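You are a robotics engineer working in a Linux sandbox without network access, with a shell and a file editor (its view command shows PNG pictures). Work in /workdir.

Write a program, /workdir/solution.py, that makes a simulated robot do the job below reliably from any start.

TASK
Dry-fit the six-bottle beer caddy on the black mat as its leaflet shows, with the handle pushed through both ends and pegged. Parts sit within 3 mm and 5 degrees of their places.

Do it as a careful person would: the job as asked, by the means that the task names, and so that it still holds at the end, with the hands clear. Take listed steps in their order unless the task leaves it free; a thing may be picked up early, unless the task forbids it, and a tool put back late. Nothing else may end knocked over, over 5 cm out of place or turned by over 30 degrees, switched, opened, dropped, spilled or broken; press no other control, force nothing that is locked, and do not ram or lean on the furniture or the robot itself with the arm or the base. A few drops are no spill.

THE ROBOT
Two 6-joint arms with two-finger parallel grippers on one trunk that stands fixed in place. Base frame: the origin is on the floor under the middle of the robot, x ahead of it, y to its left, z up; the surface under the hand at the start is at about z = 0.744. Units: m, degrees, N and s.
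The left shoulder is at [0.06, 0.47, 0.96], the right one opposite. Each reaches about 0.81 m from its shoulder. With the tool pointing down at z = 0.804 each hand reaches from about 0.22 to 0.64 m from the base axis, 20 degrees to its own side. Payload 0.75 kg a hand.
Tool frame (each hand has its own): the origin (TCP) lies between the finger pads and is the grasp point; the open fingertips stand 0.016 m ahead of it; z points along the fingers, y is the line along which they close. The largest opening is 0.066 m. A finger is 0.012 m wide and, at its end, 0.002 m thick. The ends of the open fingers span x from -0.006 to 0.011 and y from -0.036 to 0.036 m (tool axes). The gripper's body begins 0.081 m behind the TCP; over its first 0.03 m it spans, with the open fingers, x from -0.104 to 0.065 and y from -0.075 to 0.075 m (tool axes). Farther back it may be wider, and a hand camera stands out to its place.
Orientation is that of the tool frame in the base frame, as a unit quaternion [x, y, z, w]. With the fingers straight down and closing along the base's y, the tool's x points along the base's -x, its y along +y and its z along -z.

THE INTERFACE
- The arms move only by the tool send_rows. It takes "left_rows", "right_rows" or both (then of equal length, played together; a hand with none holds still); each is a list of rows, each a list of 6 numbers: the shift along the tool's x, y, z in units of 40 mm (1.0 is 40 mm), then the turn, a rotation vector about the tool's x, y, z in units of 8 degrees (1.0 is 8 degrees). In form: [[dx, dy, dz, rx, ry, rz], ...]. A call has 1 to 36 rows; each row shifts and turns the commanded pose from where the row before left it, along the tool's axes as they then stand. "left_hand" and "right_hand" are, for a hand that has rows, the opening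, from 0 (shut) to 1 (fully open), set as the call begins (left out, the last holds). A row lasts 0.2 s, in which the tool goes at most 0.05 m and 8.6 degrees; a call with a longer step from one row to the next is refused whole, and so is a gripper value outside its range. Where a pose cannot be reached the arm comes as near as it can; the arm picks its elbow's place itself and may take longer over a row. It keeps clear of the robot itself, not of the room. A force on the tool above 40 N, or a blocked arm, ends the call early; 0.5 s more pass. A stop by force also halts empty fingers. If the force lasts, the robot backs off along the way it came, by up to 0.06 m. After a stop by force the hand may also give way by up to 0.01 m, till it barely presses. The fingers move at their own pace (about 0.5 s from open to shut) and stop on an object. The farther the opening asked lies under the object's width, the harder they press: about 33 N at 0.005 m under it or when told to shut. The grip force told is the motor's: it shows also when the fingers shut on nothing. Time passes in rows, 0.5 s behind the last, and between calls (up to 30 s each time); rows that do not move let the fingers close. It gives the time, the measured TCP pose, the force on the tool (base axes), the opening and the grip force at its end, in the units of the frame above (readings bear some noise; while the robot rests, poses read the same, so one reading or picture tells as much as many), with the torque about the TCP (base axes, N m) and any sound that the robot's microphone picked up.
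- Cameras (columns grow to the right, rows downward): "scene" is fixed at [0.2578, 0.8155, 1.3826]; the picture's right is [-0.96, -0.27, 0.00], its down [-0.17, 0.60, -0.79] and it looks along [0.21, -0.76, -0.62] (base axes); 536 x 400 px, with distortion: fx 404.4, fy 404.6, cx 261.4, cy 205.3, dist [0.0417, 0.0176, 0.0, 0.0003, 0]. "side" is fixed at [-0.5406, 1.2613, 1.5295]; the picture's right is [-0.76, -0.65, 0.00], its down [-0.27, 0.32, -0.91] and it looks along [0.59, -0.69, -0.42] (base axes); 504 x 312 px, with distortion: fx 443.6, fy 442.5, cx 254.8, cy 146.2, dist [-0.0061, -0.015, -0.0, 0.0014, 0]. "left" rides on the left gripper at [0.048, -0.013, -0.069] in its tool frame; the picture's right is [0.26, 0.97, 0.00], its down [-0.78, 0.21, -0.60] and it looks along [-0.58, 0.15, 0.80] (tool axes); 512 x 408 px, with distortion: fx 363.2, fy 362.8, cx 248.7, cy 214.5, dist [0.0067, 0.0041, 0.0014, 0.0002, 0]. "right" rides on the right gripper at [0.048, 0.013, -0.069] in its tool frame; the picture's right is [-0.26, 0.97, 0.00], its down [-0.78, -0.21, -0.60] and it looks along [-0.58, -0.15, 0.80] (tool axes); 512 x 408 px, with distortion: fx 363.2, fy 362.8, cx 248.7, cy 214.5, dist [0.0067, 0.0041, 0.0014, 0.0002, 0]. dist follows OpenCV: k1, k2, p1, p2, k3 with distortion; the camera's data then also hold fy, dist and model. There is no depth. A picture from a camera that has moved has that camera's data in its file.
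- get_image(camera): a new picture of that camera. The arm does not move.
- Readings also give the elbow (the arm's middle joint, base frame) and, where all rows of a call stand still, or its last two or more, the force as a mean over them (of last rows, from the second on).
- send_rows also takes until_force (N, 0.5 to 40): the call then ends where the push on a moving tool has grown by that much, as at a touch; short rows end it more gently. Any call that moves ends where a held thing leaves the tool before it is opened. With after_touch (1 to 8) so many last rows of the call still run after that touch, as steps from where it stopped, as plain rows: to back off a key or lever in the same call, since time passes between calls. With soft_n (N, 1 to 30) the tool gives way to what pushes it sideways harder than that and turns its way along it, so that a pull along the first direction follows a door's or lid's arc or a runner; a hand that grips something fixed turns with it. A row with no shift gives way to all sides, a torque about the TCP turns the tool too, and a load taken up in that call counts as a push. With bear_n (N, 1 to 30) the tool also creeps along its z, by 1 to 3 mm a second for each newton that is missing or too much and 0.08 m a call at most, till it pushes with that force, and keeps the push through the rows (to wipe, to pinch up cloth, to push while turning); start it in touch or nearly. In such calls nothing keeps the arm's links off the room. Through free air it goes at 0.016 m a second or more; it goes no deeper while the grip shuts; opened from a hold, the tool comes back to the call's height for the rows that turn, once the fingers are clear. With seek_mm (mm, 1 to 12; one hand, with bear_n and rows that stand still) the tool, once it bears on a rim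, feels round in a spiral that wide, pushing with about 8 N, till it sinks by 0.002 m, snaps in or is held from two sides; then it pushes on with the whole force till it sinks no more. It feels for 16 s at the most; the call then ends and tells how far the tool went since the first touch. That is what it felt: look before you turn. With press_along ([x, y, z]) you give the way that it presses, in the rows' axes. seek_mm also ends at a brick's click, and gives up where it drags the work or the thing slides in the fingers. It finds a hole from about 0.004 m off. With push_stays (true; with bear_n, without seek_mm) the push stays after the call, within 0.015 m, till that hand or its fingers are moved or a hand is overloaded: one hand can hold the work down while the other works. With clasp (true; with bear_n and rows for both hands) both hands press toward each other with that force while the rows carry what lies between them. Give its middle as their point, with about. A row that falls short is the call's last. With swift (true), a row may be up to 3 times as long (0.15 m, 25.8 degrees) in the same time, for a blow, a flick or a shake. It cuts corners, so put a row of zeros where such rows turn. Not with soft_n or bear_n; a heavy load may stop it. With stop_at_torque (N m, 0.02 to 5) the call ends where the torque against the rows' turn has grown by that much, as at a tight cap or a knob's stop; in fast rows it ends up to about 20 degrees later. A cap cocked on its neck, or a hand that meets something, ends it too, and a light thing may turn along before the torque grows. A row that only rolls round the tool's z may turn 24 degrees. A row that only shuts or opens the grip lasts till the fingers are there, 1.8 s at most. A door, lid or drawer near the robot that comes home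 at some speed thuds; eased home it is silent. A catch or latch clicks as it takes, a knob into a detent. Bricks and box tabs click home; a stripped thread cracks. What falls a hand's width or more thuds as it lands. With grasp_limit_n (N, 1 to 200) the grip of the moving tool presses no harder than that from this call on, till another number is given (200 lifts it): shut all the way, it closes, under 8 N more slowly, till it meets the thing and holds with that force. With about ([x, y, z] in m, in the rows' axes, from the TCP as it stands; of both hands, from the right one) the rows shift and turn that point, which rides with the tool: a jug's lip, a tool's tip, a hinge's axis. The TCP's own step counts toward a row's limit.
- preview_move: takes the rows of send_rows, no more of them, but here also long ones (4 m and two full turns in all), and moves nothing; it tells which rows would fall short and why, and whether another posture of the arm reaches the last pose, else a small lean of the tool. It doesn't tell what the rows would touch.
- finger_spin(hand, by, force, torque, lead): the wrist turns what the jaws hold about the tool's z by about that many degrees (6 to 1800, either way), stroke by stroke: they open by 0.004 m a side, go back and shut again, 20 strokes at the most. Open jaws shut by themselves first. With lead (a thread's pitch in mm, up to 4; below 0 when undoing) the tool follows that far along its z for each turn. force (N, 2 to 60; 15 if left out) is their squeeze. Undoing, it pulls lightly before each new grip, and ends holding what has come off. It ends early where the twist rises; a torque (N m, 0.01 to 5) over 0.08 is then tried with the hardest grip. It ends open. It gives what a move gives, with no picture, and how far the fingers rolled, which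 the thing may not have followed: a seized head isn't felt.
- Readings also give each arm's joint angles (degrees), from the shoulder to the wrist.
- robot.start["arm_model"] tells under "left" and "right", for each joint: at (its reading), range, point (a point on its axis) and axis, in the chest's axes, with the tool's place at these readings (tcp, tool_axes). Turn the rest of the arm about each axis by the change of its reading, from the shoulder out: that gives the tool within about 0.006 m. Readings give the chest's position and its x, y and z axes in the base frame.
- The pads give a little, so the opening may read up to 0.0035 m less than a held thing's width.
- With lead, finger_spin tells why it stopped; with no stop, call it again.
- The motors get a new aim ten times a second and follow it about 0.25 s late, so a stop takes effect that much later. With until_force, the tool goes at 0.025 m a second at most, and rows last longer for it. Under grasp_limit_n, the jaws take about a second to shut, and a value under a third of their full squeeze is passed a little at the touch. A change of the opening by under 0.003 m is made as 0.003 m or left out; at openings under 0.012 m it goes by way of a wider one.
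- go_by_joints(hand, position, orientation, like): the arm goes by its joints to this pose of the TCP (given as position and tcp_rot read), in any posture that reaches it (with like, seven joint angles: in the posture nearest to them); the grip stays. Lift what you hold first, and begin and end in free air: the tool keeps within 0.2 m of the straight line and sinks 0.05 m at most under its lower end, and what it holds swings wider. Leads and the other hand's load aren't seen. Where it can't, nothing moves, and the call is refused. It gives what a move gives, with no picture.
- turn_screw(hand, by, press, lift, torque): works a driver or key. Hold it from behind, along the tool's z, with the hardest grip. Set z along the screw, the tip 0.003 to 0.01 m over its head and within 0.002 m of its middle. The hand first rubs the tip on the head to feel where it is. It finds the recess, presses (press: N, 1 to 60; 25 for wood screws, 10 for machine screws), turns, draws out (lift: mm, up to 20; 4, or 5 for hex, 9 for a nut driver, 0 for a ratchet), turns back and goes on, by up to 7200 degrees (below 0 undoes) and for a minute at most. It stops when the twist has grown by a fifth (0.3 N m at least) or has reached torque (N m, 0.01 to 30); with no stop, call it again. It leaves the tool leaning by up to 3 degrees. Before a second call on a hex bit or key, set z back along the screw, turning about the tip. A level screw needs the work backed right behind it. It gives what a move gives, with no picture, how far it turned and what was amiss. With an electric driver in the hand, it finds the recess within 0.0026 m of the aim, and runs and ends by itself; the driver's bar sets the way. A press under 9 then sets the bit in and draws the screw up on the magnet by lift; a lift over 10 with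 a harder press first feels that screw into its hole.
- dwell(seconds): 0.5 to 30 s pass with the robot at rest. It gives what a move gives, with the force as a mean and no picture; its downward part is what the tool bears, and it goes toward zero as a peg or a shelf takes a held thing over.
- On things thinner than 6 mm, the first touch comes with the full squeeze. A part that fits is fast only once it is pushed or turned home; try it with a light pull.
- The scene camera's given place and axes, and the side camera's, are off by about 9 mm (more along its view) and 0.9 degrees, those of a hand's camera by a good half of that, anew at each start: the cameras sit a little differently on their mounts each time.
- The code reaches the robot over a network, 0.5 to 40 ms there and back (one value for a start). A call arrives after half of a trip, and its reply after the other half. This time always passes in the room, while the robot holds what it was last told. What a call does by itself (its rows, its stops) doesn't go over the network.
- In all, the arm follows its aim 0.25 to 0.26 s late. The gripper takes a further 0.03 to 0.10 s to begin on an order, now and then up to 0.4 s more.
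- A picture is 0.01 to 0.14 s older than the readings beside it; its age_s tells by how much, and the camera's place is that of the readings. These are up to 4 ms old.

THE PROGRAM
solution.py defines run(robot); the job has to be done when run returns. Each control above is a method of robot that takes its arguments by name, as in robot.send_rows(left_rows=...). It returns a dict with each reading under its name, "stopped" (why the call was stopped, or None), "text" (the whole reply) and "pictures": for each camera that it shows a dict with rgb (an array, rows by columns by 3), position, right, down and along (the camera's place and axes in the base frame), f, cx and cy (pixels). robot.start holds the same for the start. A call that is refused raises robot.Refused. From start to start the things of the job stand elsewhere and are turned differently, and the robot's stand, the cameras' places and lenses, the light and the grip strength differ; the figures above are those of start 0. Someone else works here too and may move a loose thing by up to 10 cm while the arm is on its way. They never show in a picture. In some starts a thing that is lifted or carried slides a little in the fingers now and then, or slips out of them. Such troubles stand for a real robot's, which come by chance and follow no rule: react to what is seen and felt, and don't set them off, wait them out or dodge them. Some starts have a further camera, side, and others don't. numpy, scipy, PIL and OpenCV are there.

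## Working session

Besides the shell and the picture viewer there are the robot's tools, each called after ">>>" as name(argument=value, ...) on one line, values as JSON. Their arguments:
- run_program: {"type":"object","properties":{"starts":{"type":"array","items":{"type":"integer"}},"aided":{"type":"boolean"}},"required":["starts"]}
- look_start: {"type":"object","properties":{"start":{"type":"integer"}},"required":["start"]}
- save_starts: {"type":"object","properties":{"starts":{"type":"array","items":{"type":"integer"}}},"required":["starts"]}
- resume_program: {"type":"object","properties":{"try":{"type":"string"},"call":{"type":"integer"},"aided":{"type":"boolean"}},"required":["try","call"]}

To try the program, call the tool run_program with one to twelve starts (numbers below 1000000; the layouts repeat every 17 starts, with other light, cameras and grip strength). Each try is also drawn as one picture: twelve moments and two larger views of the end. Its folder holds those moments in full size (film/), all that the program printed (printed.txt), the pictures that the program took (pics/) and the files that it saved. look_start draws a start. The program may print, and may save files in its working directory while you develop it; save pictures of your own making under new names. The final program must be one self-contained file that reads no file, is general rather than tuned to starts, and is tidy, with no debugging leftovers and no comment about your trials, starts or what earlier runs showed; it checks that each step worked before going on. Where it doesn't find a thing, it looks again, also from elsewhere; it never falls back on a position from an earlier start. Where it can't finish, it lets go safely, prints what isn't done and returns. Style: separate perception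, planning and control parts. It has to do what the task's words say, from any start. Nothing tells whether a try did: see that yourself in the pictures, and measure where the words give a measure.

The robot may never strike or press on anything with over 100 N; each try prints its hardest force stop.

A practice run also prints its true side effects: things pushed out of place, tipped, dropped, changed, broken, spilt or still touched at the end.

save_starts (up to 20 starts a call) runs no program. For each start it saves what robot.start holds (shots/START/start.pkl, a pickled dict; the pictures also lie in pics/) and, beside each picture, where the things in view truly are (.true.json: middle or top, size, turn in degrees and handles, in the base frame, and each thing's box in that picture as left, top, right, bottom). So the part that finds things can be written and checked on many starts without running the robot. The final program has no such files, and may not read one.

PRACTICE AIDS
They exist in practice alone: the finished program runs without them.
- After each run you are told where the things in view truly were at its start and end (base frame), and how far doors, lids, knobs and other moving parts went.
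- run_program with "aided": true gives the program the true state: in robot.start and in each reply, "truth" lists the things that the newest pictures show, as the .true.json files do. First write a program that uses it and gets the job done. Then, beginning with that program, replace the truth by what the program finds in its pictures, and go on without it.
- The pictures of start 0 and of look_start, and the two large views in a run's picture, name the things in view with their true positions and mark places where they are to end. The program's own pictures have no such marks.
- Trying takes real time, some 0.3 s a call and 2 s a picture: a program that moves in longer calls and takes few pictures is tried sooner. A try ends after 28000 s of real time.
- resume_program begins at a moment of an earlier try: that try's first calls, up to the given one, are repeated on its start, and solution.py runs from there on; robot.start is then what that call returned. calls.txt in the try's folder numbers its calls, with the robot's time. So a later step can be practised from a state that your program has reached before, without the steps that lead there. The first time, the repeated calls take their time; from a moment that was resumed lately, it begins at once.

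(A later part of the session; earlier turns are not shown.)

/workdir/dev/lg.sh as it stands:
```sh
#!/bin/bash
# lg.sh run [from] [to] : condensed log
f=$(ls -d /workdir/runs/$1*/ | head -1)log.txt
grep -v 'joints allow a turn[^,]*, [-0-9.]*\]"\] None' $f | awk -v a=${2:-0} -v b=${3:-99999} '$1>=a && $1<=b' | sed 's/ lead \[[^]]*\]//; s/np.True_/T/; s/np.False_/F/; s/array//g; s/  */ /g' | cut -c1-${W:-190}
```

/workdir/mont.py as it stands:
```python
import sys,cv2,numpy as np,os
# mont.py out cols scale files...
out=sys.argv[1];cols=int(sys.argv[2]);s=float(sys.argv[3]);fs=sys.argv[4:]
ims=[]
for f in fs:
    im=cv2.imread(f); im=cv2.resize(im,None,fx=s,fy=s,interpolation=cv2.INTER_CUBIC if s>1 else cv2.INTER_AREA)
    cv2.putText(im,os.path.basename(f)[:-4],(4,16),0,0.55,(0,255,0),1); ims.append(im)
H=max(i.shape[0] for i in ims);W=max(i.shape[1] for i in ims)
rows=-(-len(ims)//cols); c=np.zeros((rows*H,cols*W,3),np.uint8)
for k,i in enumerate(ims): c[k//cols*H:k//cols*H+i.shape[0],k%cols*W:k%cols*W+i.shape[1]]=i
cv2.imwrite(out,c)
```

```bash
cd /workdir && dmesg 2>/dev/null | tail -8; W=220 dev/lg.sh 040_start141 0 25 | cut -c1-200; cat src/f_find.py
```

```text
 0 8 CHECKPOINT 0 survey 0
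 0 9 regain -> ('long_divider0', True)
 0 9 regain -> ('pale_slat0', True)
 0 9 inspect end_panel1 trust [0.65 1.95]
 0 10 best -> right promise 0.73
 2 11 travel -> 2 corners q[ 32. 5. 100. -15. 76. 44.] right err [ 0.4 -0.7 -0.1] 0.0 F [11. 7. 2.] w 65.9
 3 13 look -> right end_panel0 1877/0.59 end_panel1 1595/0.56 short_divider0 77/0.45 short_divider1 317/0.62
 3 13 inspect -> trust [3. 3.]
 3 13 inspect long_divider0 trust [0.5 0.5]
 3 15 best -> right promise 0.67
 4 17 travel -> 3 corners q[ 52. 20. 106. -47. 57. -112.] right err [-1. -1. -1.] 0.2 F [1. 2. 4.] w 65.9
 5 18 look -> right floor0 167/0.69 end_panel0 537/0.55 end_panel1 129/0.58 long_divider0 1156/0.64 short_divider0 418/0.72 short_divider1 445/0.72 top_rail0 135/0.66
 5 18 inspect -> trust [3. 3.]
 5 18 inspect pale_slat0 trust [0.5 0.5]
 5 20 best -> left promise 0.95
 7 21 travel -> 2 corners q[ 3. 30. 100. 48. 83. -5.] left err [-0.3 2.9 -0.6] 0.4 F [ 2. -1. 4.] w 65.9
 8 22 look -> left floor0 804/0.60 red_slat0 1015/0.68 red_slat1 1214/0.69 pale_slat0 1412/0.72 pale_slat1 986/0.75 pale_slat2 129/0.84 top_rail0 474/0.63 top_rail1 273/0.61
 8 22 inspect -> trust [3. 2.7]
 8 22 inspect pale_slat2 trust [3. 0.]
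 8 23 best -> left promise 0.94
 9 24 travel -> 2 corners q[ 9. 23. 100. 28. 76. 43.] left err [-0.1 -0.7 0.5] 0.5 F [12. -2. -4.] w 65.9
 10 25 regain -> ('pale_slat3', False)
 10 26 look -> left red_slat1 520/0.74 pale_slat0 750/0.68 pale_slat1 927/0.85 pale_slat2 1414/0.68 pale_slat3 985/-0.05!
 10 26 inspect -> trust [3. 2.67]
 10 26 inspect handle0 trust [0.46 1.35]
 10 28 best -> right promise 1.02
 11 28 travel -> 2 corners q[ 48. 17. 110. 13. 21. -159.] right err [-0.6 0.7 0.7] 0.4 F [ 8. 10. -3.] w 65.9
 12 30 regain -> ('handle0', True)
 12 30 look -> right red_slat0 187/0.63 top_rail0 1668/0.64 top_rail1 1257/0.70 handle0 562/0.66
 12 30 inspect -> trust [0.5 0.5]
 12 30 inspect handle0 trust [0.5 0.5]
 12 32 best -> left promise 0.68
 13 33 travel -> 2 corners q[57. 26. 93. 8. 64. 1.] left err [-1.4 -1.1 -1.8] 0.5 F [-7. 10. 2.] w 65.9
 14 36 look -> left floor0 259/0.67 long_divider0 81/0.50 red_slat0 123/0.60 top_rail0 692/0.63 top_rail1 1113/0.58 handle0 840/0.64
 14 36 inspect -> trust [3. 3.]
 14 36 seek pale_slat3
 14 50 best -> [289. 57. 788.] x[ 0.06 -1. -0.02] z[-0.29 -0.03 0.95] score 165 wit 1 [(39, 65), (27, 82), (0, 0), (-16, 89), (0, 0), (0, 0), (0, 0), (0, 0), (-61, 595), (383, 1389)]
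 14 50 inspect pale_slat3 trust [0. 0.]
 14 51 best -> left promise 0.84
 15 54 travel -> 3 corners q[ 81. 27. 101. -65. 54. -100.] left err [-0.8 0.4 -0.3] 0.2 F [-0. -1. 4.] w 65.9
 16 55 look -> left floor0 446/0.75 red_slat0 428/0.59 red_slat1 108/0.37 top_rail0 849/0.65 top_rail1 1431/0.51 handle0 681/0.69
 16 55 inspect -> trust [0. 0.]
 16 72 best -> [276. 40. 770.] x[ 0.06 -1. 0. ] z[-0.95 -0.06 -0.31] score 281 wit 2 [(17, 43), (9, 75), (0, 0), (0, 0), (0, 0), (0, 0), (0, 0), (0, 0), (-93, 540), (405, 1596), (329, 1351)]
 16 72 inspect pale_slat3 trust [0. 0.]
 16 74 best -> left promise 0.67
 17 75 travel -> 2 corners q[ 80. 27. 97. -56. 47. -123.] left err [-2.1 -0.5 -3.2] 0.3 F [-0. -2. -8.] w 65.9
 18 77 regain -> ('pale_slat3', False)
 18 78 look -> left floor0 355/0.72 red_slat0 369/0.58 red_slat1 195/0.56 pale_slat3 1137/0.33! top_rail0 544/0.64 top_rail1 1254/0.47 handle0 486/0.69
 18 78 inspect -> trust [ 3. -1.]
 18 78 sweep 506
 20 82 travel -> 3 corners q[ 47. 58. 38. 57. 34. 113.] right err [ 2. -1.3 -1.1] 0.6 F [-15. -17. 3.] w 65.9
 21 83 look -> right floor0 752/0.70 red_slat0 747/0.73 red_slat1 681/0.72 pale_slat0 563/0.63 pale_slat1 498/0.69 pale_slat2 729/0.73
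 21 105 best -> [273. 94. 770.] x[-0.06 1. 0.03] z[0.95 0.05 0.31] score 389 wit 2 [(7, 28), (6, 86), (0, 0), (-17, 86), (0, 0), (0, 0), (0, 0), (0, 0), (-73, 401), (337, 1462), (192, 1117), (361, 111
 21 105 inspect pale_slat3 trust [0. 0.]
 21 107 best -> left promise 0.72
 22 108 travel -> 2 corners q[ 75. 13. 124. -78. 32. -87.] left err [-0.8 -2.8 3.1] 0.8 F [ 2. -12. -6.] w 65.9
 23 110 regain -> ('pale_slat3', False)
 23 111 look -> left floor0 211/0.72 red_slat0 260/0.56 red_slat1 66/0.39 pale_slat3 1468/0.07! top_rail0 659/0.60 top_rail1 1128/0.50 handle0 465/0.68
 23 111 inspect -> trust [-1. -1.]
 23 111 sweep 251
 24 112 travel -> 2 corners q[51. 63. 38. 83. 42. 51.] right err [0.8 1.6 1.2] 0.3 F [-14. -16. 4.] w 65.9
 25 113 look -> right red_slat0 151/0.85 red_slat1 697/0.70 pale_slat0 797/0.66 pale_slat1 866/0.68 pale_slat2 868/0.73


# ---------------------------------------------------------------- perception: finding what is not where it was

class Marks:
    """Points spread evenly along the edges of a solid."""

    def __init__(self, edges, soft, count):
        lengths = norm(edges[:, 1] - edges[:, 0])
        ends = np.cumsum(lengths)
        at = (np.arange(count) + 0.5) * ends[-1] / count
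        row = np.searchsorted(ends, at)
        along = unit(edges[row, 1] - edges[row, 0])
        self.point, self.step = edges[row, 1] - along * (ends[row] - at)[:, None], along * ends[-1] / count
        self.faces, self.soft = edges[row, 2:], soft[row]
        self.inner = self.point - 2.5 * MM * self.faces.sum(1)

    def shown(self, eyes):
        """For each place of an eye, the marks that are turned toward it."""
        first, second = (eyes @ face.T > np.sum(face * self.point, 1) for face in self.faces.transpose(1, 0, 2))
        return np.where(self.soft, first != second, first | second)


class Clue:
    """What one picture shows besides the things that are known."""

    CELL, FAR = 4, 5.0

    def __init__(self, picture, eye, screens, bodies=(), table=None):
        """screens: boxes in whose outline nothing can be told; table: the pose of the table, if it is known."""
        self.picture, self.eye = picture, eye
        cells = np.dstack(np.meshgrid(*[np.arange(0, n, self.CELL) + self.CELL / 2 for n in picture.size]))
        ends = apply(eye, picture.rays(cells).reshape(-1, 3) * self.FAR)

        def depth(sets):
            shares = np.min([np.ones(len(ends)), *[boxes.entry(eye[:3, 3], ends) for boxes in sets]], 0)
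            fine = np.kron(shares.reshape(cells.shape[:2]), np.ones((self.CELL, self.CELL)))
            return fine[:picture.size[1], :picture.size[0]].astype(np.float32) * self.FAR

        solids = [(body.shape, body.pose) for body in bodies] + ([] if table is None else [(TABLE_TOP, table)])
        screened = depth([screens])
        self.depth = np.minimum(screened, depth([shape.boxes.at(pose) for shape, pose in solids]))
        unknown = ((screened > self.depth) | (screened == self.FAR)).astype(np.uint8)
        if solids:
            known = Stretches(picture, eye, solids, range(len(solids)), screens, margin=-5)
            halves = known.normal[:, ::-1] * [0.5, -0.5] * known.length[:, None]
            cv2.polylines(unknown, np.round(np.stack([known.pixel - halves, known.pixel + halves], 1)).astype(np.int32), False, 0, 3)
        self.edges, self.unknown = Edges(picture.edges.strength * unknown, picture.edges.angle), unknown > 0
        painted = depth([body.boxes.grown(2 * MM) for body in bodies if body.kind and body.kind.red])
        self.red = np.where((painted <= self.depth) & (painted < self.FAR), np.minimum(picture.redness, 0), picture.redness)

    def pixels(self, points):
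        """The pixels of points in the camera's axes, their indices, and whether the points are in sight."""
        pixels = self.picture.project(points)
        u, v = np.moveaxis(np.clip(pixels + 0.5, 0, self.picture.size - 1).astype(np.int32), -1, 0)
        clear = (points[..., 2] > 0.03) & (points[..., 2] < self.depth[v, u] * 1.02 + 4 * MM)
        return pixels, (v, u), clear & self.picture.inside(pixels)

    def score(self, marks, poses, blur, red=None):
        return np.concatenate([self.weigh(marks, some, blur, red)[0] for some in np.array_split(poses, len(poses) // 500 + 1)])

    def weigh(self, marks, poses, blur, red):
        """For each pose of a solid: how much edge (pixels) speaks for it, less what speaks against it, and how much is in sight."""
        to_camera = inv(self.eye) @ poses
        turns, places = to_camera[:, :3, :3].transpose(0, 2, 1), to_camera[:, None, :3, 3]
        shown = marks.shown(inv(to_camera)[:, :3, 3])
        points = (marks.point @ turns + places)[shown]
        pixels, index, clear = self.pixels(points)
        clear &= self.unknown[index]
        shown[shown], points, pixels = clear, points[clear], pixels[clear]
        steps = (marks.step @ turns)[shown]
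        steps = (steps[:, :2] - points[:, :2] * steps[:, 2:] / points[:, 2:]) / points[:, 2:] * self.picture.focal
        values = self.edges.near(pixels, self.edges.layers(steps[:, ::-1] * [1, -1]), blur) - 0.2
        if red is not None:
            colour = self.red[self.pixels((marks.inner @ turns + places)[shown])[1]]
            values += 0.5 * colour if red else -0.5 * np.maximum(colour, 0)
        return [np.bincount(np.nonzero(shown)[0], weights * norm(steps), len(poses)) for weights in (values, 1)]

    def guesses(self, marks, turns, red, rng):
        """Poses, with these turns up to a heading, that lay some mark on some edge and rest about on what lies behind."""
        weights = self.edges.strength ** 2 * (self.depth < self.FAR)
        if red:
            weights = weights * np.maximum(cv2.dilate(self.red, np.ones((5, 5))), 0.002)
        count = len(turns)
        v, u = np.divmod(np.searchsorted(np.cumsum(weights, dtype=float), rng.random(count) * weights.sum(dtype=float) * 0.9999), weights.shape[1])
        along = np.c_[-np.sin(self.edges.angle[v, u]), np.cos(self.edges.angle[v, u])]
        ray, beside = (self.picture.rays(np.c_[u, v] + step) @ self.eye[:3, :3].T for step in (0.0, along))
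        plane, mark = np.cross(ray, beside), rng.integers(len(marks.point), size=count)
        point, step = (np.einsum("nij,nj->ni", turns, column[mark]) for column in (marks.point, marks.step))
        a, b = np.sum(plane[:, :2] * step[:, :2], 1), plane[:, 1] * step[:, 0] - plane[:, 0] * step[:, 1]
        either = np.arccos(np.clip(-plane[:, 2] * step[:, 2] / np.maximum(np.hypot(a, b), 1e-15), -1, 1))
        swing = rz(np.where(np.hypot(a, b) > 1e-12, np.arctan2(b, a) + either * rng.choice([-1, 1], count), rng.uniform(0, 7, count)))
        rise = point[:, 2] - (turns[:, 2] @ marks.point.T).min(1) + rng.normal(0, 12 * MM, count) * (rng.random(count) < 0.4)
        places = self.eye[:3, 3] + ray * (self.depth[v, u] - rise / np.maximum(-ray[:, 2], 0.2))[:, None]
        return frame(swing @ turns, places - np.einsum("nij,nj->ni", swing, point))


class Finder:
    """Searches pictures for a part, in whatever pose it lies."""

    def __init__(self, world, sightings, refuted=(), near=None):
        """refuted: places at which the part has been looked for in vain; near: a place from which it will not have gone far."""
        self.world, self.rng = world, np.random.default_rng()
        bodies, bench = [body for body in world.present() if not isinstance(body.parent, Hand)], world.bench.pose
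        self.ground = Boxes.join([TABLE.at(bench), *[body.boxes for body in bodies]])
        self.clues = [Clue(each.picture, bench @ each.eye, Boxes.join([each.screens, SURROUNDINGS]).at(bench), bodies, bench)
                      for each in sightings]
        self.close = [clue for clue, each in zip(self.clues, sightings) if each.name in HANDS]
        self.refuted, self.near = refuted, near

    def turns(self, part, count):
        """Turns in which the part may have come to rest: as it was, on one of its sides, or leaning."""
        size = part.shape.high - part.shape.low
        sides = np.array([ry(-90 * DEG), ry(90 * DEG), rx(90 * DEG), rx(-90 * DEG), np.eye(3), rx(np.pi), part.pose[:3, :3]])
        odds = np.r_[np.repeat(1 / size, 2), np.sum(1 / size)]
        leans = self.rng.normal(0, 20 * DEG, (count, 3)) * (self.rng.random((count, 3)) < 0.25)
        return sides[self.rng.choice(7, count, p=odds / odds.sum())] @ Rotation.from_rotvec(leans).as_matrix()

    def score(self, part, marks, poses, blur):
        """What the pictures say for each pose; less if the part would float or stick in something."""
        score = sum(clue.score(marks, poses, blur, part.kind.red) for clue in self.clues)
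        for place in self.refuted:
            score[norm(poses[:, :3, 3] - place) < 0.3 * part.shape.radius + 10 * MM] = 0
        if part.kind in BOARDS:  # they do not come to stand on their heads
            score[poses[:, 2, 2] < -0.5] = 0
        if self.near is not None:
            score /= 1 + (norm((poses[:, :3, 3] - self.near)[:, :2]) / 0.3) ** 2
        rows = score > 0
        floating = np.maximum(part.shape.boxes.at(poses[rows]).clearance(self.ground, 30 * MM), 0)
        sunk = part.shape.core.at(poses[rows]).clearance(self.ground, 0)
        score[rows] /= 1 + (floating / (12 * MM)) ** 2 + (sunk / (8 * MM)) ** 2
        return score

    def witnesses(self, part, pose):
        """The places of the hand cameras that have seen a part plainly at a pose, and how many have seen that it is not there."""
        marks, enough = Marks(part.shape.edges, part.shape.soft, 300), 400 * part.shape.radius + 25
        weighed = [(clue, *np.ravel(clue.weigh(marks, pose[None], 2.5, part.kind.red))) for clue in self.close]
        return ([clue.eye[:3, 3] for clue, score, amount in weighed if score > max(0.22 * amount * part.shape.plainness, enough)],
                sum(score < -max(0.1 * amount, enough / 2) for _, score, amount in weighed))

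    def best(self, part):
        """The pose for which the pictures speak most, and by how much (pixels of edge)."""
        shape, rng = part.shape, self.rng
        marks, poses = Marks(shape.edges, shape.soft, 130), []
        for clue in self.clues:
            guesses = clue.guesses(marks, self.turns(part, 5000), part.kind.red, rng)
            poses.append(guesses[np.argsort(-clue.score(marks, guesses, 4, part.kind.red))[:150]])
        poses = np.concatenate([*poses, part.pose[None]])
        scores = self.score(part, marks, poses, 4)
        size = shape.high - shape.low
        stride = np.r_[4 * MM + 0.06 * size, 12 * MM / np.sqrt(np.sum(size ** 2) - size ** 2)]
        for kept, blur, share in ((100, 4, 1), (70, 4, 1), (50, 4, 0.7), (30, 2.5, 0.6), (20, 2.5, 0.5), (12, 2.5, 0.3),
                                  (8, 1.5, 0.3), (6, 1.5, 0.2), (4, 1.5, 0.15), (3, 1.5, 0.1)):
            poses = poses[np.argsort(-scores)[:kept]]
            steps = rng.normal(size=(len(poses), 900 // kept, 6)) * stride * share
            steps *= (rng.random(steps.shape) < 0.45) * (np.arange(steps.shape[1]) > 0)[:, None]
            turns = Rotation.from_rotvec(steps[..., 3:].reshape(-1, 3)).as_matrix().reshape(*steps.shape[:2], 3, 3)
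            heirs = poses[:, None] @ frame(turns, steps[..., :3] + shape.middle - turns @ shape.middle)
            scores = self.score(part, marks, heirs.reshape(-1, 4, 4), blur).reshape(len(poses), -1)
            poses, scores = heirs[np.arange(len(poses)), np.argmax(scores, 1)], scores.max(1)
        return poses[np.argmax(scores)], scores.max()


def bench_guesses(world):
    """For each camera, the pose of the bench that fits its picture best."""
    solids = [(shape, np.eye(4)) for shape in (*RACKS, MAT)] + [(kind.shape, pose) for kind, pose, _ in RACKED]
    edges = np.vstack([shape.edges @ pose[:3, :3].T + np.outer([1, 1, 0, 0], pose[:3, 3]) for shape, pose in solids])
    soft, rng = np.concatenate([shape.soft for shape, _ in solids]), np.random.default_rng(0)
    marks, arms = Marks(edges, soft, 500), Boxes.join([hand.boxes() for hand in world.hands.values()])
    for name, picture in sorted(world.pictures.items(), key=lambda item: item[0] in HANDS):
        clue = Clue(picture, world.cameras[name].pose, arms)
        steps = rng.uniform([0.4, -0.3, -25 * DEG], [0.7, 0.3, 25 * DEG], (12000, 3))
        for blur, jitter in ((5, 12), (4, 6), (2.5, 3), (1.5, 1)):
            poses = frame(rz(steps[:, 2]), np.c_[steps[:, :2], np.full(len(steps), TABLE_HEIGHT)])
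            order = np.argsort(-clue.score(marks, poses, blur))[:60]
            steps = np.repeat(steps[order], 20, 0) + rng.normal(size=(1200, 3)) * jitter * [MM, MM, 0.25 * DEG]
        yield poses[order[0]]


def first_sight(start):
    """The world as the first pictures show it, and the sightings of it."""
    tried = []
    for bench in bench_guesses(World(start)):
        world = World(start)
        world.furnish(bench)
        sightings = [Sighting(world, name, world.pictures[name]) for name in sorted(world.pictures, key=HANDS.__contains__)]
        for sighting in sightings:
            if sighting.name in HANDS:
                sighting.lay([world.hands[sighting.name]])
            sighting.absorb()
        for sighting in sightings:
            sighting.assess()
        support = min(sighting.total(world.present()).support[0] for sighting in sightings if sighting.name in HANDS)
        tried.append((support, world, sightings))
        if support > 0.4:
            break
    return max(tried, key=lambda each: each[0])
```

```bash
cd /workdir && W=230 dev/lg.sh 040_start136 613 680
```

```text
 613 946 look -> left floor0 1179/0.57 end_panel0 156/0.56 end_panel1 462/0.60 long_divider0 174/0.71 short_divider0 114/0.45! short_divider1 180/0.68 pale_slat1 298/0.52 top_rail1 1212/0.62 handle0 114/0.63 peg0 155/0.58
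 613 946 fit -> (([-0.4, -0.3, 1.6, -0.4, -0.3, 0.1]), 'floor', ([ 0.9, -1.3, 0.2, 0.2, 0.1, -4.3]))
 613 946 adopt -> ('top_rail1', T, ([-0.4, -0.3, 1.6, -0.4, -0.3, 0.1]))
 613 946 CHECKPOINT 15 handle 613
 613 947 plan -> [('right', 0.7)]
 613 947 take handle0 right c[-35. 0. -0.] tilt 38 head 92 q[ 52. 34. 111. 80. 24. -110.] cost 0.7
 615 948 travel -> 3 corners q[ 47. 20. 120. 66. 28. -100.] right err [ 0.5 -1.3 -0.9] 0.2 F [10. 9. -5.] w 66.1
 616 949 regain -> ('handle0', False)
 616 949 look -> right floor0 94/0.50 end_panel1 82/0.57 top_rail1 92/0.72 handle0 309/0.10! peg1 63/0.72
 616 949 approach TROUBLE the handle is not where it was
 616 949 take TROUBLE the handle is not where it was
 616 949 recover 
 616 949 seek handle0
 617 950 look -> scene floor0 182/0.28 end_panel0 159/0.44 end_panel1 183/0.43 long_divider0 88/0.53 short_divider0 108/0.53 short_divider1 70/0.56 top_rail0 182/0.29 top_rail1 157/0.40
 618 951 look -> side floor0 192/0.34 end_panel0 166/0.32 end_panel1 371/0.41 red_slat1 65/0.34 pale_slat1 65/0.44 top_rail1 149/0.23
 618 952 best -> [269. 112. 755.] x[-0.06 -1. 0.02] z[-0.98 0.05 -0.2 ] score 36 wit 0 [(11, 57), (17, 90)]
 618 952 inspect handle0 trust [0. 0.]
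 618 952 best -> left promise 1.74
 620 955 travel -> 2 corners q[ 55. 28. 89. 9. 57. 162.] left err [-0.8 -0.8 0.6] 0.2 F [-2. 2. 4.] w 65.9
 621 956 look -> left 
 621 956 inspect -> trust [0. 0.]
 621 957 best -> [274. 37. 767.] x[ 0.04 -0.99 0.09] z[-0.93 -0.07 -0.35] score 177 wit 1 [(4, 31), (-5, 60), (152, 515)]
 621 957 inspect handle0 trust [0. 0.]
 621 958 best -> left promise 1.85
 622 959 travel -> 3 corners q[ 34. 34. 95. 50. 85. -27.] left err [-0.1 -0.8 0.9] 0.1 F [ 1. -1. 3.] w 65.9
 623 960 look -> left 
 623 960 inspect -> trust [0. 0.]
 623 962 best -> [274. 37. 767.] x[ 0.04 -0.99 0.09] z[-0.93 -0.07 -0.35] score 189 wit 1 [(4, 31), (-5, 60), (152, 515), (-20, 686)]
 623 962 inspect handle0 trust [0. 0.]
 623 962 best -> left promise 2.88
 624 964 travel -> 3 corners q[74. 22. 86. 5. 73. 48.] left err [ 0.7 -0.5 -0.4] 0.4 F [ 1. -4. -4.] w 65.9
 625 964 look -> left floor0 497/0.52 end_panel0 154/0.56 end_panel1 79/0.52 red_slat1 207/0.81 pale_slat1 436/0.62
 625 964 inspect -> trust [0. 0.]
 625 967 best -> [293. -23. 762.] x[-0. 1. -0.01] z[-0.99 -0. 0.17] score 178 wit 0 [(-2, 17), (1, 17), (36, 562), (60, 278), (28, 440)]
 625 967 inspect handle0 trust [0. 0.]
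 625 967 best -> right promise 1.22
 626 969 travel -> 3 corners q[ 30. 31. 99. 45. 82. -62.] right err [ 1.3 -1.7 0.5] 0.3 F [-12. -5. 2.] w 66.1
 627 969 look -> right 
 627 969 inspect -> trust [0. 0.]
 627 972 best -> [293. -3. 762.] x[-0. 1. -0.] z[-0.99 -0. 0.17] score 290 wit 2 [(-1, 17), (2, 25), (30, 625), (79, 366), (28, 457), (90, 349)]
 627 972 inspect handle0 trust [0. 0.]
 627 972 best -> right promise 1.16
 628 974 look -> right handle0 502/0.53
 628 974 inspect -> trust [3. 2.17]
 628 974 seek -> (False, '[294. -2. 761.] x[-0. 1. 0.] z[-0.99 -0. 0.14]')
 628 975 plan -> [('right', 0.5)]
 628 975 take handle0 right c[-35. 0. -0.] tilt 11 head 138 q[ 57. 41. 86. 14. 52. 138.] cost 0.5
 630 977 travel -> 2 corners q[ 20. -22. 108. 0. 80. 20.] left err [-0.6 0.2 -0.6] 0.4 F [ 8. -4. 3.] w 65.9
 631 978 travel -> 3 corners q[ 55. 32. 84. 13. 63. 139.] right err [-0.9 0.2 -1.2] 0.7 F [ -8. -12. 2.] w 66.1
 632 979 look -> right handle0 431/0.60
 633 980 glide -> right err [ 0.2 -1. 0.6] 0.3 F [1. 1. 6.] w 38.0
 634 981 look -> right handle0 613/0.90
 635 982 glide -> right err [ 1.1 -0. 1. ] 0.2 F [ -6. -10. 5.] w 38.0
 635 982 settle [-0.1 -1. 1.1 0. -0. -0.2]
 636 982 settle -> [-0.7 -0.9 -0.1 0. -0.1 -0.2]
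 637 983 take -> [ 1.3 0. -0.2 -0. 0.2 0. ]
 638 983 glide -> right err [ 0.2 -0.4 -1.9] 0.3 F [-0. -1. -8.] w 17.1
 638 983 plan -> [('right', 1.9)]
 638 983 fit handle0 fitting 0.0 right c[-34. -0. -0.] tilt 90 head 4 q[ 48. 30. 106. -126. 60. -124.] cost 1.9
 640 988 travel -> 3 corners q[ 25. 15. 135. -156. 62. -102.] right err [ 0.1 -0. 1.4] 0.3 F [ 8. 4. -9.] w 17.1
 640 988 line_up 
 640 988 best -> left promise 5.82
 641 990 travel -> 2 corners q[38. 47. 41. 54. 57. 56.] left err [-0.1 -0.2 2.4] 0.2 F [-10. 8. -1.] w 65.9
 642 991 look -> left end_panel0 901/0.60 long_divider0 157/0.64 short_divider0 266/0.70 red_slat0 275/0.69 pale_slat0 249/0.61 pale_slat2 146/0.78 top_rail0 493/0.50 top_rail1 273/0.56 handle0 249/0.62 | inhand [ 1.9 0. -0.3 0.3 
 643 993 look -> left end_panel0 891/0.60 long_divider0 157/0.61 short_divider0 266/0.70 red_slat0 275/0.72 pale_slat0 249/0.59 pale_slat2 157/0.78 top_rail0 493/0.50 top_rail1 266/0.60 handle0 249/0.60 | inhand [ 2.1 0. -0.3 0.3 
 644 993 glide -> right err [ 0.2 0.6 -2.5] 0.2 F [-9. -5. 3.] w 17.1
 645 995 look -> left end_panel0 891/0.61 long_divider0 157/0.63 short_divider0 267/0.72 red_slat0 275/0.71 pale_slat0 249/0.60 pale_slat2 158/0.74 top_rail0 494/0.50 top_rail1 267/0.59 handle0 214/0.63 | inhand [ 2. 0. -0.5 0.8 0
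 646 996 look -> right handle0 577/0.74 | inhand [ 2.1 0.2 -2.1 0.3 -0.1 0.2]
 646 997 best -> left promise 2.22
 647 999 travel -> 5 corners q[ 35. 45. 51. 87. 43. 115.] left err [-2.9 -1.1 1.5] 0.3 F [-15. 12. 0.] w 65.9
 648 1001 look -> left end_panel0 881/0.55 long_divider0 99/0.79 top_rail1 219/0.60 handle0 207/0.94 | inhand [ 1.7 0.1 -1.6 -0.1 0.1 0.2]
 648 1001 settle [ 3.5 0.1 -0.3 0.6 -0.6 -0.3]
 652 1002 settle -> [ 4. -0. -0.5 -0.2 -0.1 -0.4]
 652 1002 line_up -> doubt 2.09
 652 1002 stroke 
 654 1011 glide -> right err [ 0.4 0.7 -1. ] 0.4 F [-6. -3. 4.] w 17.1
 655 1012 look -> left end_panel0 875/0.56 long_divider0 110/0.75 top_rail1 219/0.60 handle0 260/0.96 | inhand [ 1.6 0.1 -1.4 -0.5 0.1 -0.1]
 655 1012 remainder -> -0.5 of 7.9 astray 1.0 off [-0.5 0. -0.8 -0.4 -0.1 0.1]
 655 1012 stroke -> True
 655 1012 stroke 
 656 1013 glide -> right err [ 0.3 -0.4 -0.5] 0.3 F [-8. -7. 5.] w 17.1
 657 1015 regain -> ('handle0', True)
 657 1015 look -> left end_panel0 883/0.51 long_divider0 110/0.79 top_rail1 219/0.61 handle0 263/0.89 | inhand [ 7.2 0.6 -0.4 -1.7 0.1 -0.5]
 657 1015 remainder -> 6.5 of 6.0 astray 1.1 off [ 6.5 0.1 -1.7 -1.6 0.3 0.1]
 659 1016 regain -> ('handle0', True)
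 659 1017 look -> left end_panel0 883/0.54 long_divider0 110/0.75 top_rail1 219/0.62 handle0 221/0.97 | inhand [13.2 0.3 0.6 -4.3 0.1 -1.8]
 659 1017 remainder -> 6.7 of 6.0 astray 2.0 off [ 6.7 0.1 -1.2 -4.1 1.3 0.1]
 661 1019 look -> left end_panel0 821/0.56 long_divider0 110/0.79 top_rail1 219/0.62 handle0 265/0.89 | inhand [12.5 0. 0.4 -4. 0.1 -2. ]
 661 1019 remainder -> 1.4 of 6.0 astray 3.4 off [ 1.3 0.2 -0.4 -3.8 1.5 0.1]
 661 1019 stroke -> True
 661 1019 stroke 
 662 1021 glide -> right err [0.8 0.2 0.2] 0.5 F [-8. -7. 5.] w 17.1
 663 1022 glide -> right err [ 3.5 -9.5 -0.7] 1.6 F [ -8. -11. 6.] w 17.1
 664 1023 look -> left end_panel0 778/0.57 long_divider0 110/0.70 top_rail1 200/0.53 handle0 326/0.73 | inhand [11.3 -0.3 0. -3.7 -2.5 -2.2]
 664 1023 remainder -> 13.3 of 9.0 astray 3.3 off [13.2 4. 0.2 -0.1 1.2 1.6]
 666 1026 look -> left end_panel0 779/0.59 long_divider0 121/0.69 top_rail1 200/0.58 handle0 337/0.66 | inhand [10.6 -0.4 0.1 -4.4 -3.3 -2.4]
 666 1026 remainder -> 12.0 of 9.0 astray 4.1 off [11.9 5.2 1.4 -0.7 1. 2.1]
 666 1026 stroke -> False
 667 1029 glide -> right err [-7. 24.4 0.7] 3.6 F [ 10. 14. -11.] w 17.3
 667 1029 line_up 
 667 1030 best -> left promise 3.45
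 668 1032 regain -> ('end_panel0', True)
 668 1032 regain -> ('handle0', True)
 668 1032 regain -> ('floor0', True)
 668 1032 regain -> ('handle0', True)
 668 1033 look -> left end_panel0 832/0.56 long_divider0 129/0.74 top_rail1 261/0.60 handle0 271/0.79 | inhand [13.5 -0.2 0.7 -4.3 3.9 -2.6]
 669 1035 look -> left end_panel0 852/0.55 long_divider0 129/0.71 top_rail1 262/0.60 handle0 263/0.83 | inhand [13.9 -0.1 0.8 -4.3 3.8 -2.4]
 670 1037 glide -> right err [-5.7 22.7 1.3] 3.3 F [ 10. 12. -10.] w 17.3
 671 1038 regain -> ('handle0', False)
 671 1038 regain -> ('long_divider0', True)
 671 1038 regain -> ('end_panel0', True)
 671 1038 regain -> ('floor0', True)
 671 1038 regain -> ('handle0', True)
 671 1038 look -> left floor0 64/0.50 end_panel0 850/0.53 long_divider0 148/0.67 top_rail1 262/0.56 handle0 237/0.82 | inhand [12.5 0.1 0.4 -4.1 10.4 -2.3]
 672 1040 regain -> ('handle0', True)
 672 1040 look -> right handle0 585/0.87 | inhand [12.7 0.2 -0.6 -4.4 9.2 -1. ]
 672 1041 best -> left promise 5.13
 673 1045 travel -> 3 corners q[47. 47. 32. 18. 53. 63.] left err [-0.2 2. 0.9] 0.1 F [-15. 17. -5.] w 65.9
 674 1046 look -> left floor0 149/0.32 end_panel0 1004/0.60 long_divider0 343/0.68 short_divider0 191/0.65 short_divider1 69/0.28 red_slat0 64/0.48 pale_slat0 97/0.48 top_rail0 250/0.46 handle0 263/0.82 | inhand [ 0. 0.5 -3. -8.1 
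 674 1046 settle [39. -3.1 2.9 3.3 1.4 0.4]
 674 1046 settle TROUBLE the right hand is not where it was sent
 674 1046 line_up TROUBLE the right hand is not where it was sent
 674 1046 back_out 
 675 1050 glide -> right err [-7.4 29.3 -2.7] 4.7 F [ 10. 15. -17.] w 18.2
 675 1050 fit TROUBLE the right hand is not where it was sent
 675 1050 recover 
 676 1051 look -> right handle0 585/0.54 | inhand [ 0.1 -0. -3.6 -8.3 12.7 -1. ]
 676 1052 plan -> [('right', 0.0), ('left', 2.1)]
 678 1055 TEXT ['stopped in row 6 (right hand): the force on the tool passed its limit at 40 N (the readings are from after the stop); the commanded pose is now the measured one'] stopped in row 6 (right hand): the force on the to
 679 1056 send TROUBLE the right arm was stopped: stopped in row 6 (right hand): the force on the tool passed its limit at 40 N (the readings are from after the stop); the commanded pose is now the measured one
 679 1056 travel TROUBLE the right arm was stopped: stopped in row 6 (right hand): the force on the tool passed its limit at 40 N (the readings are from after the stop); the commanded pose is now the measured one
 679 1056 recover 
 680 1057 look -> right handle0 577/0.38 | inhand [ 0.2 0.1 -4.5 -9.1 8.5 2.7]
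 680 1057 plan -> [('right', 3.6)]
 680 1057 fit handle0 fitting 0.0 right c[35. -4. 0.] tilt 99 head 6 q[ 46. 32. 113. -139. 72. -110.] cost 3.6
```

```bash
cd /workdir && ls runs/040_start136/ov | sed -n '/^06[4-7]/p' | tr '\n' ' '; python3 mont.py v/a.png 3 1 runs/040_start136/ov/{0646_right,0648_left,0655_left,0657_left,0659_left,0661_left,0664_left,0666_left,0668_left}.jpg
```

```text
0642_left.jpg 0643_left.jpg 0645_left.jpg 0646_right.jpg 0648_left.jpg 0655_left.jpg 0657_left.jpg 0657_regain.jpg 0659_left.jpg 0659_regain.jpg 0661_left.jpg 0664_left.jpg 0666_left.jpg 0668_left.jpg 0668_regain.jpg 0669_left.jpg 0671_left.jpg 0671_regain.jpg 0672_regain.jpg 0672_right.jpg 0674_left.jpg 0676_right.jpg 
```

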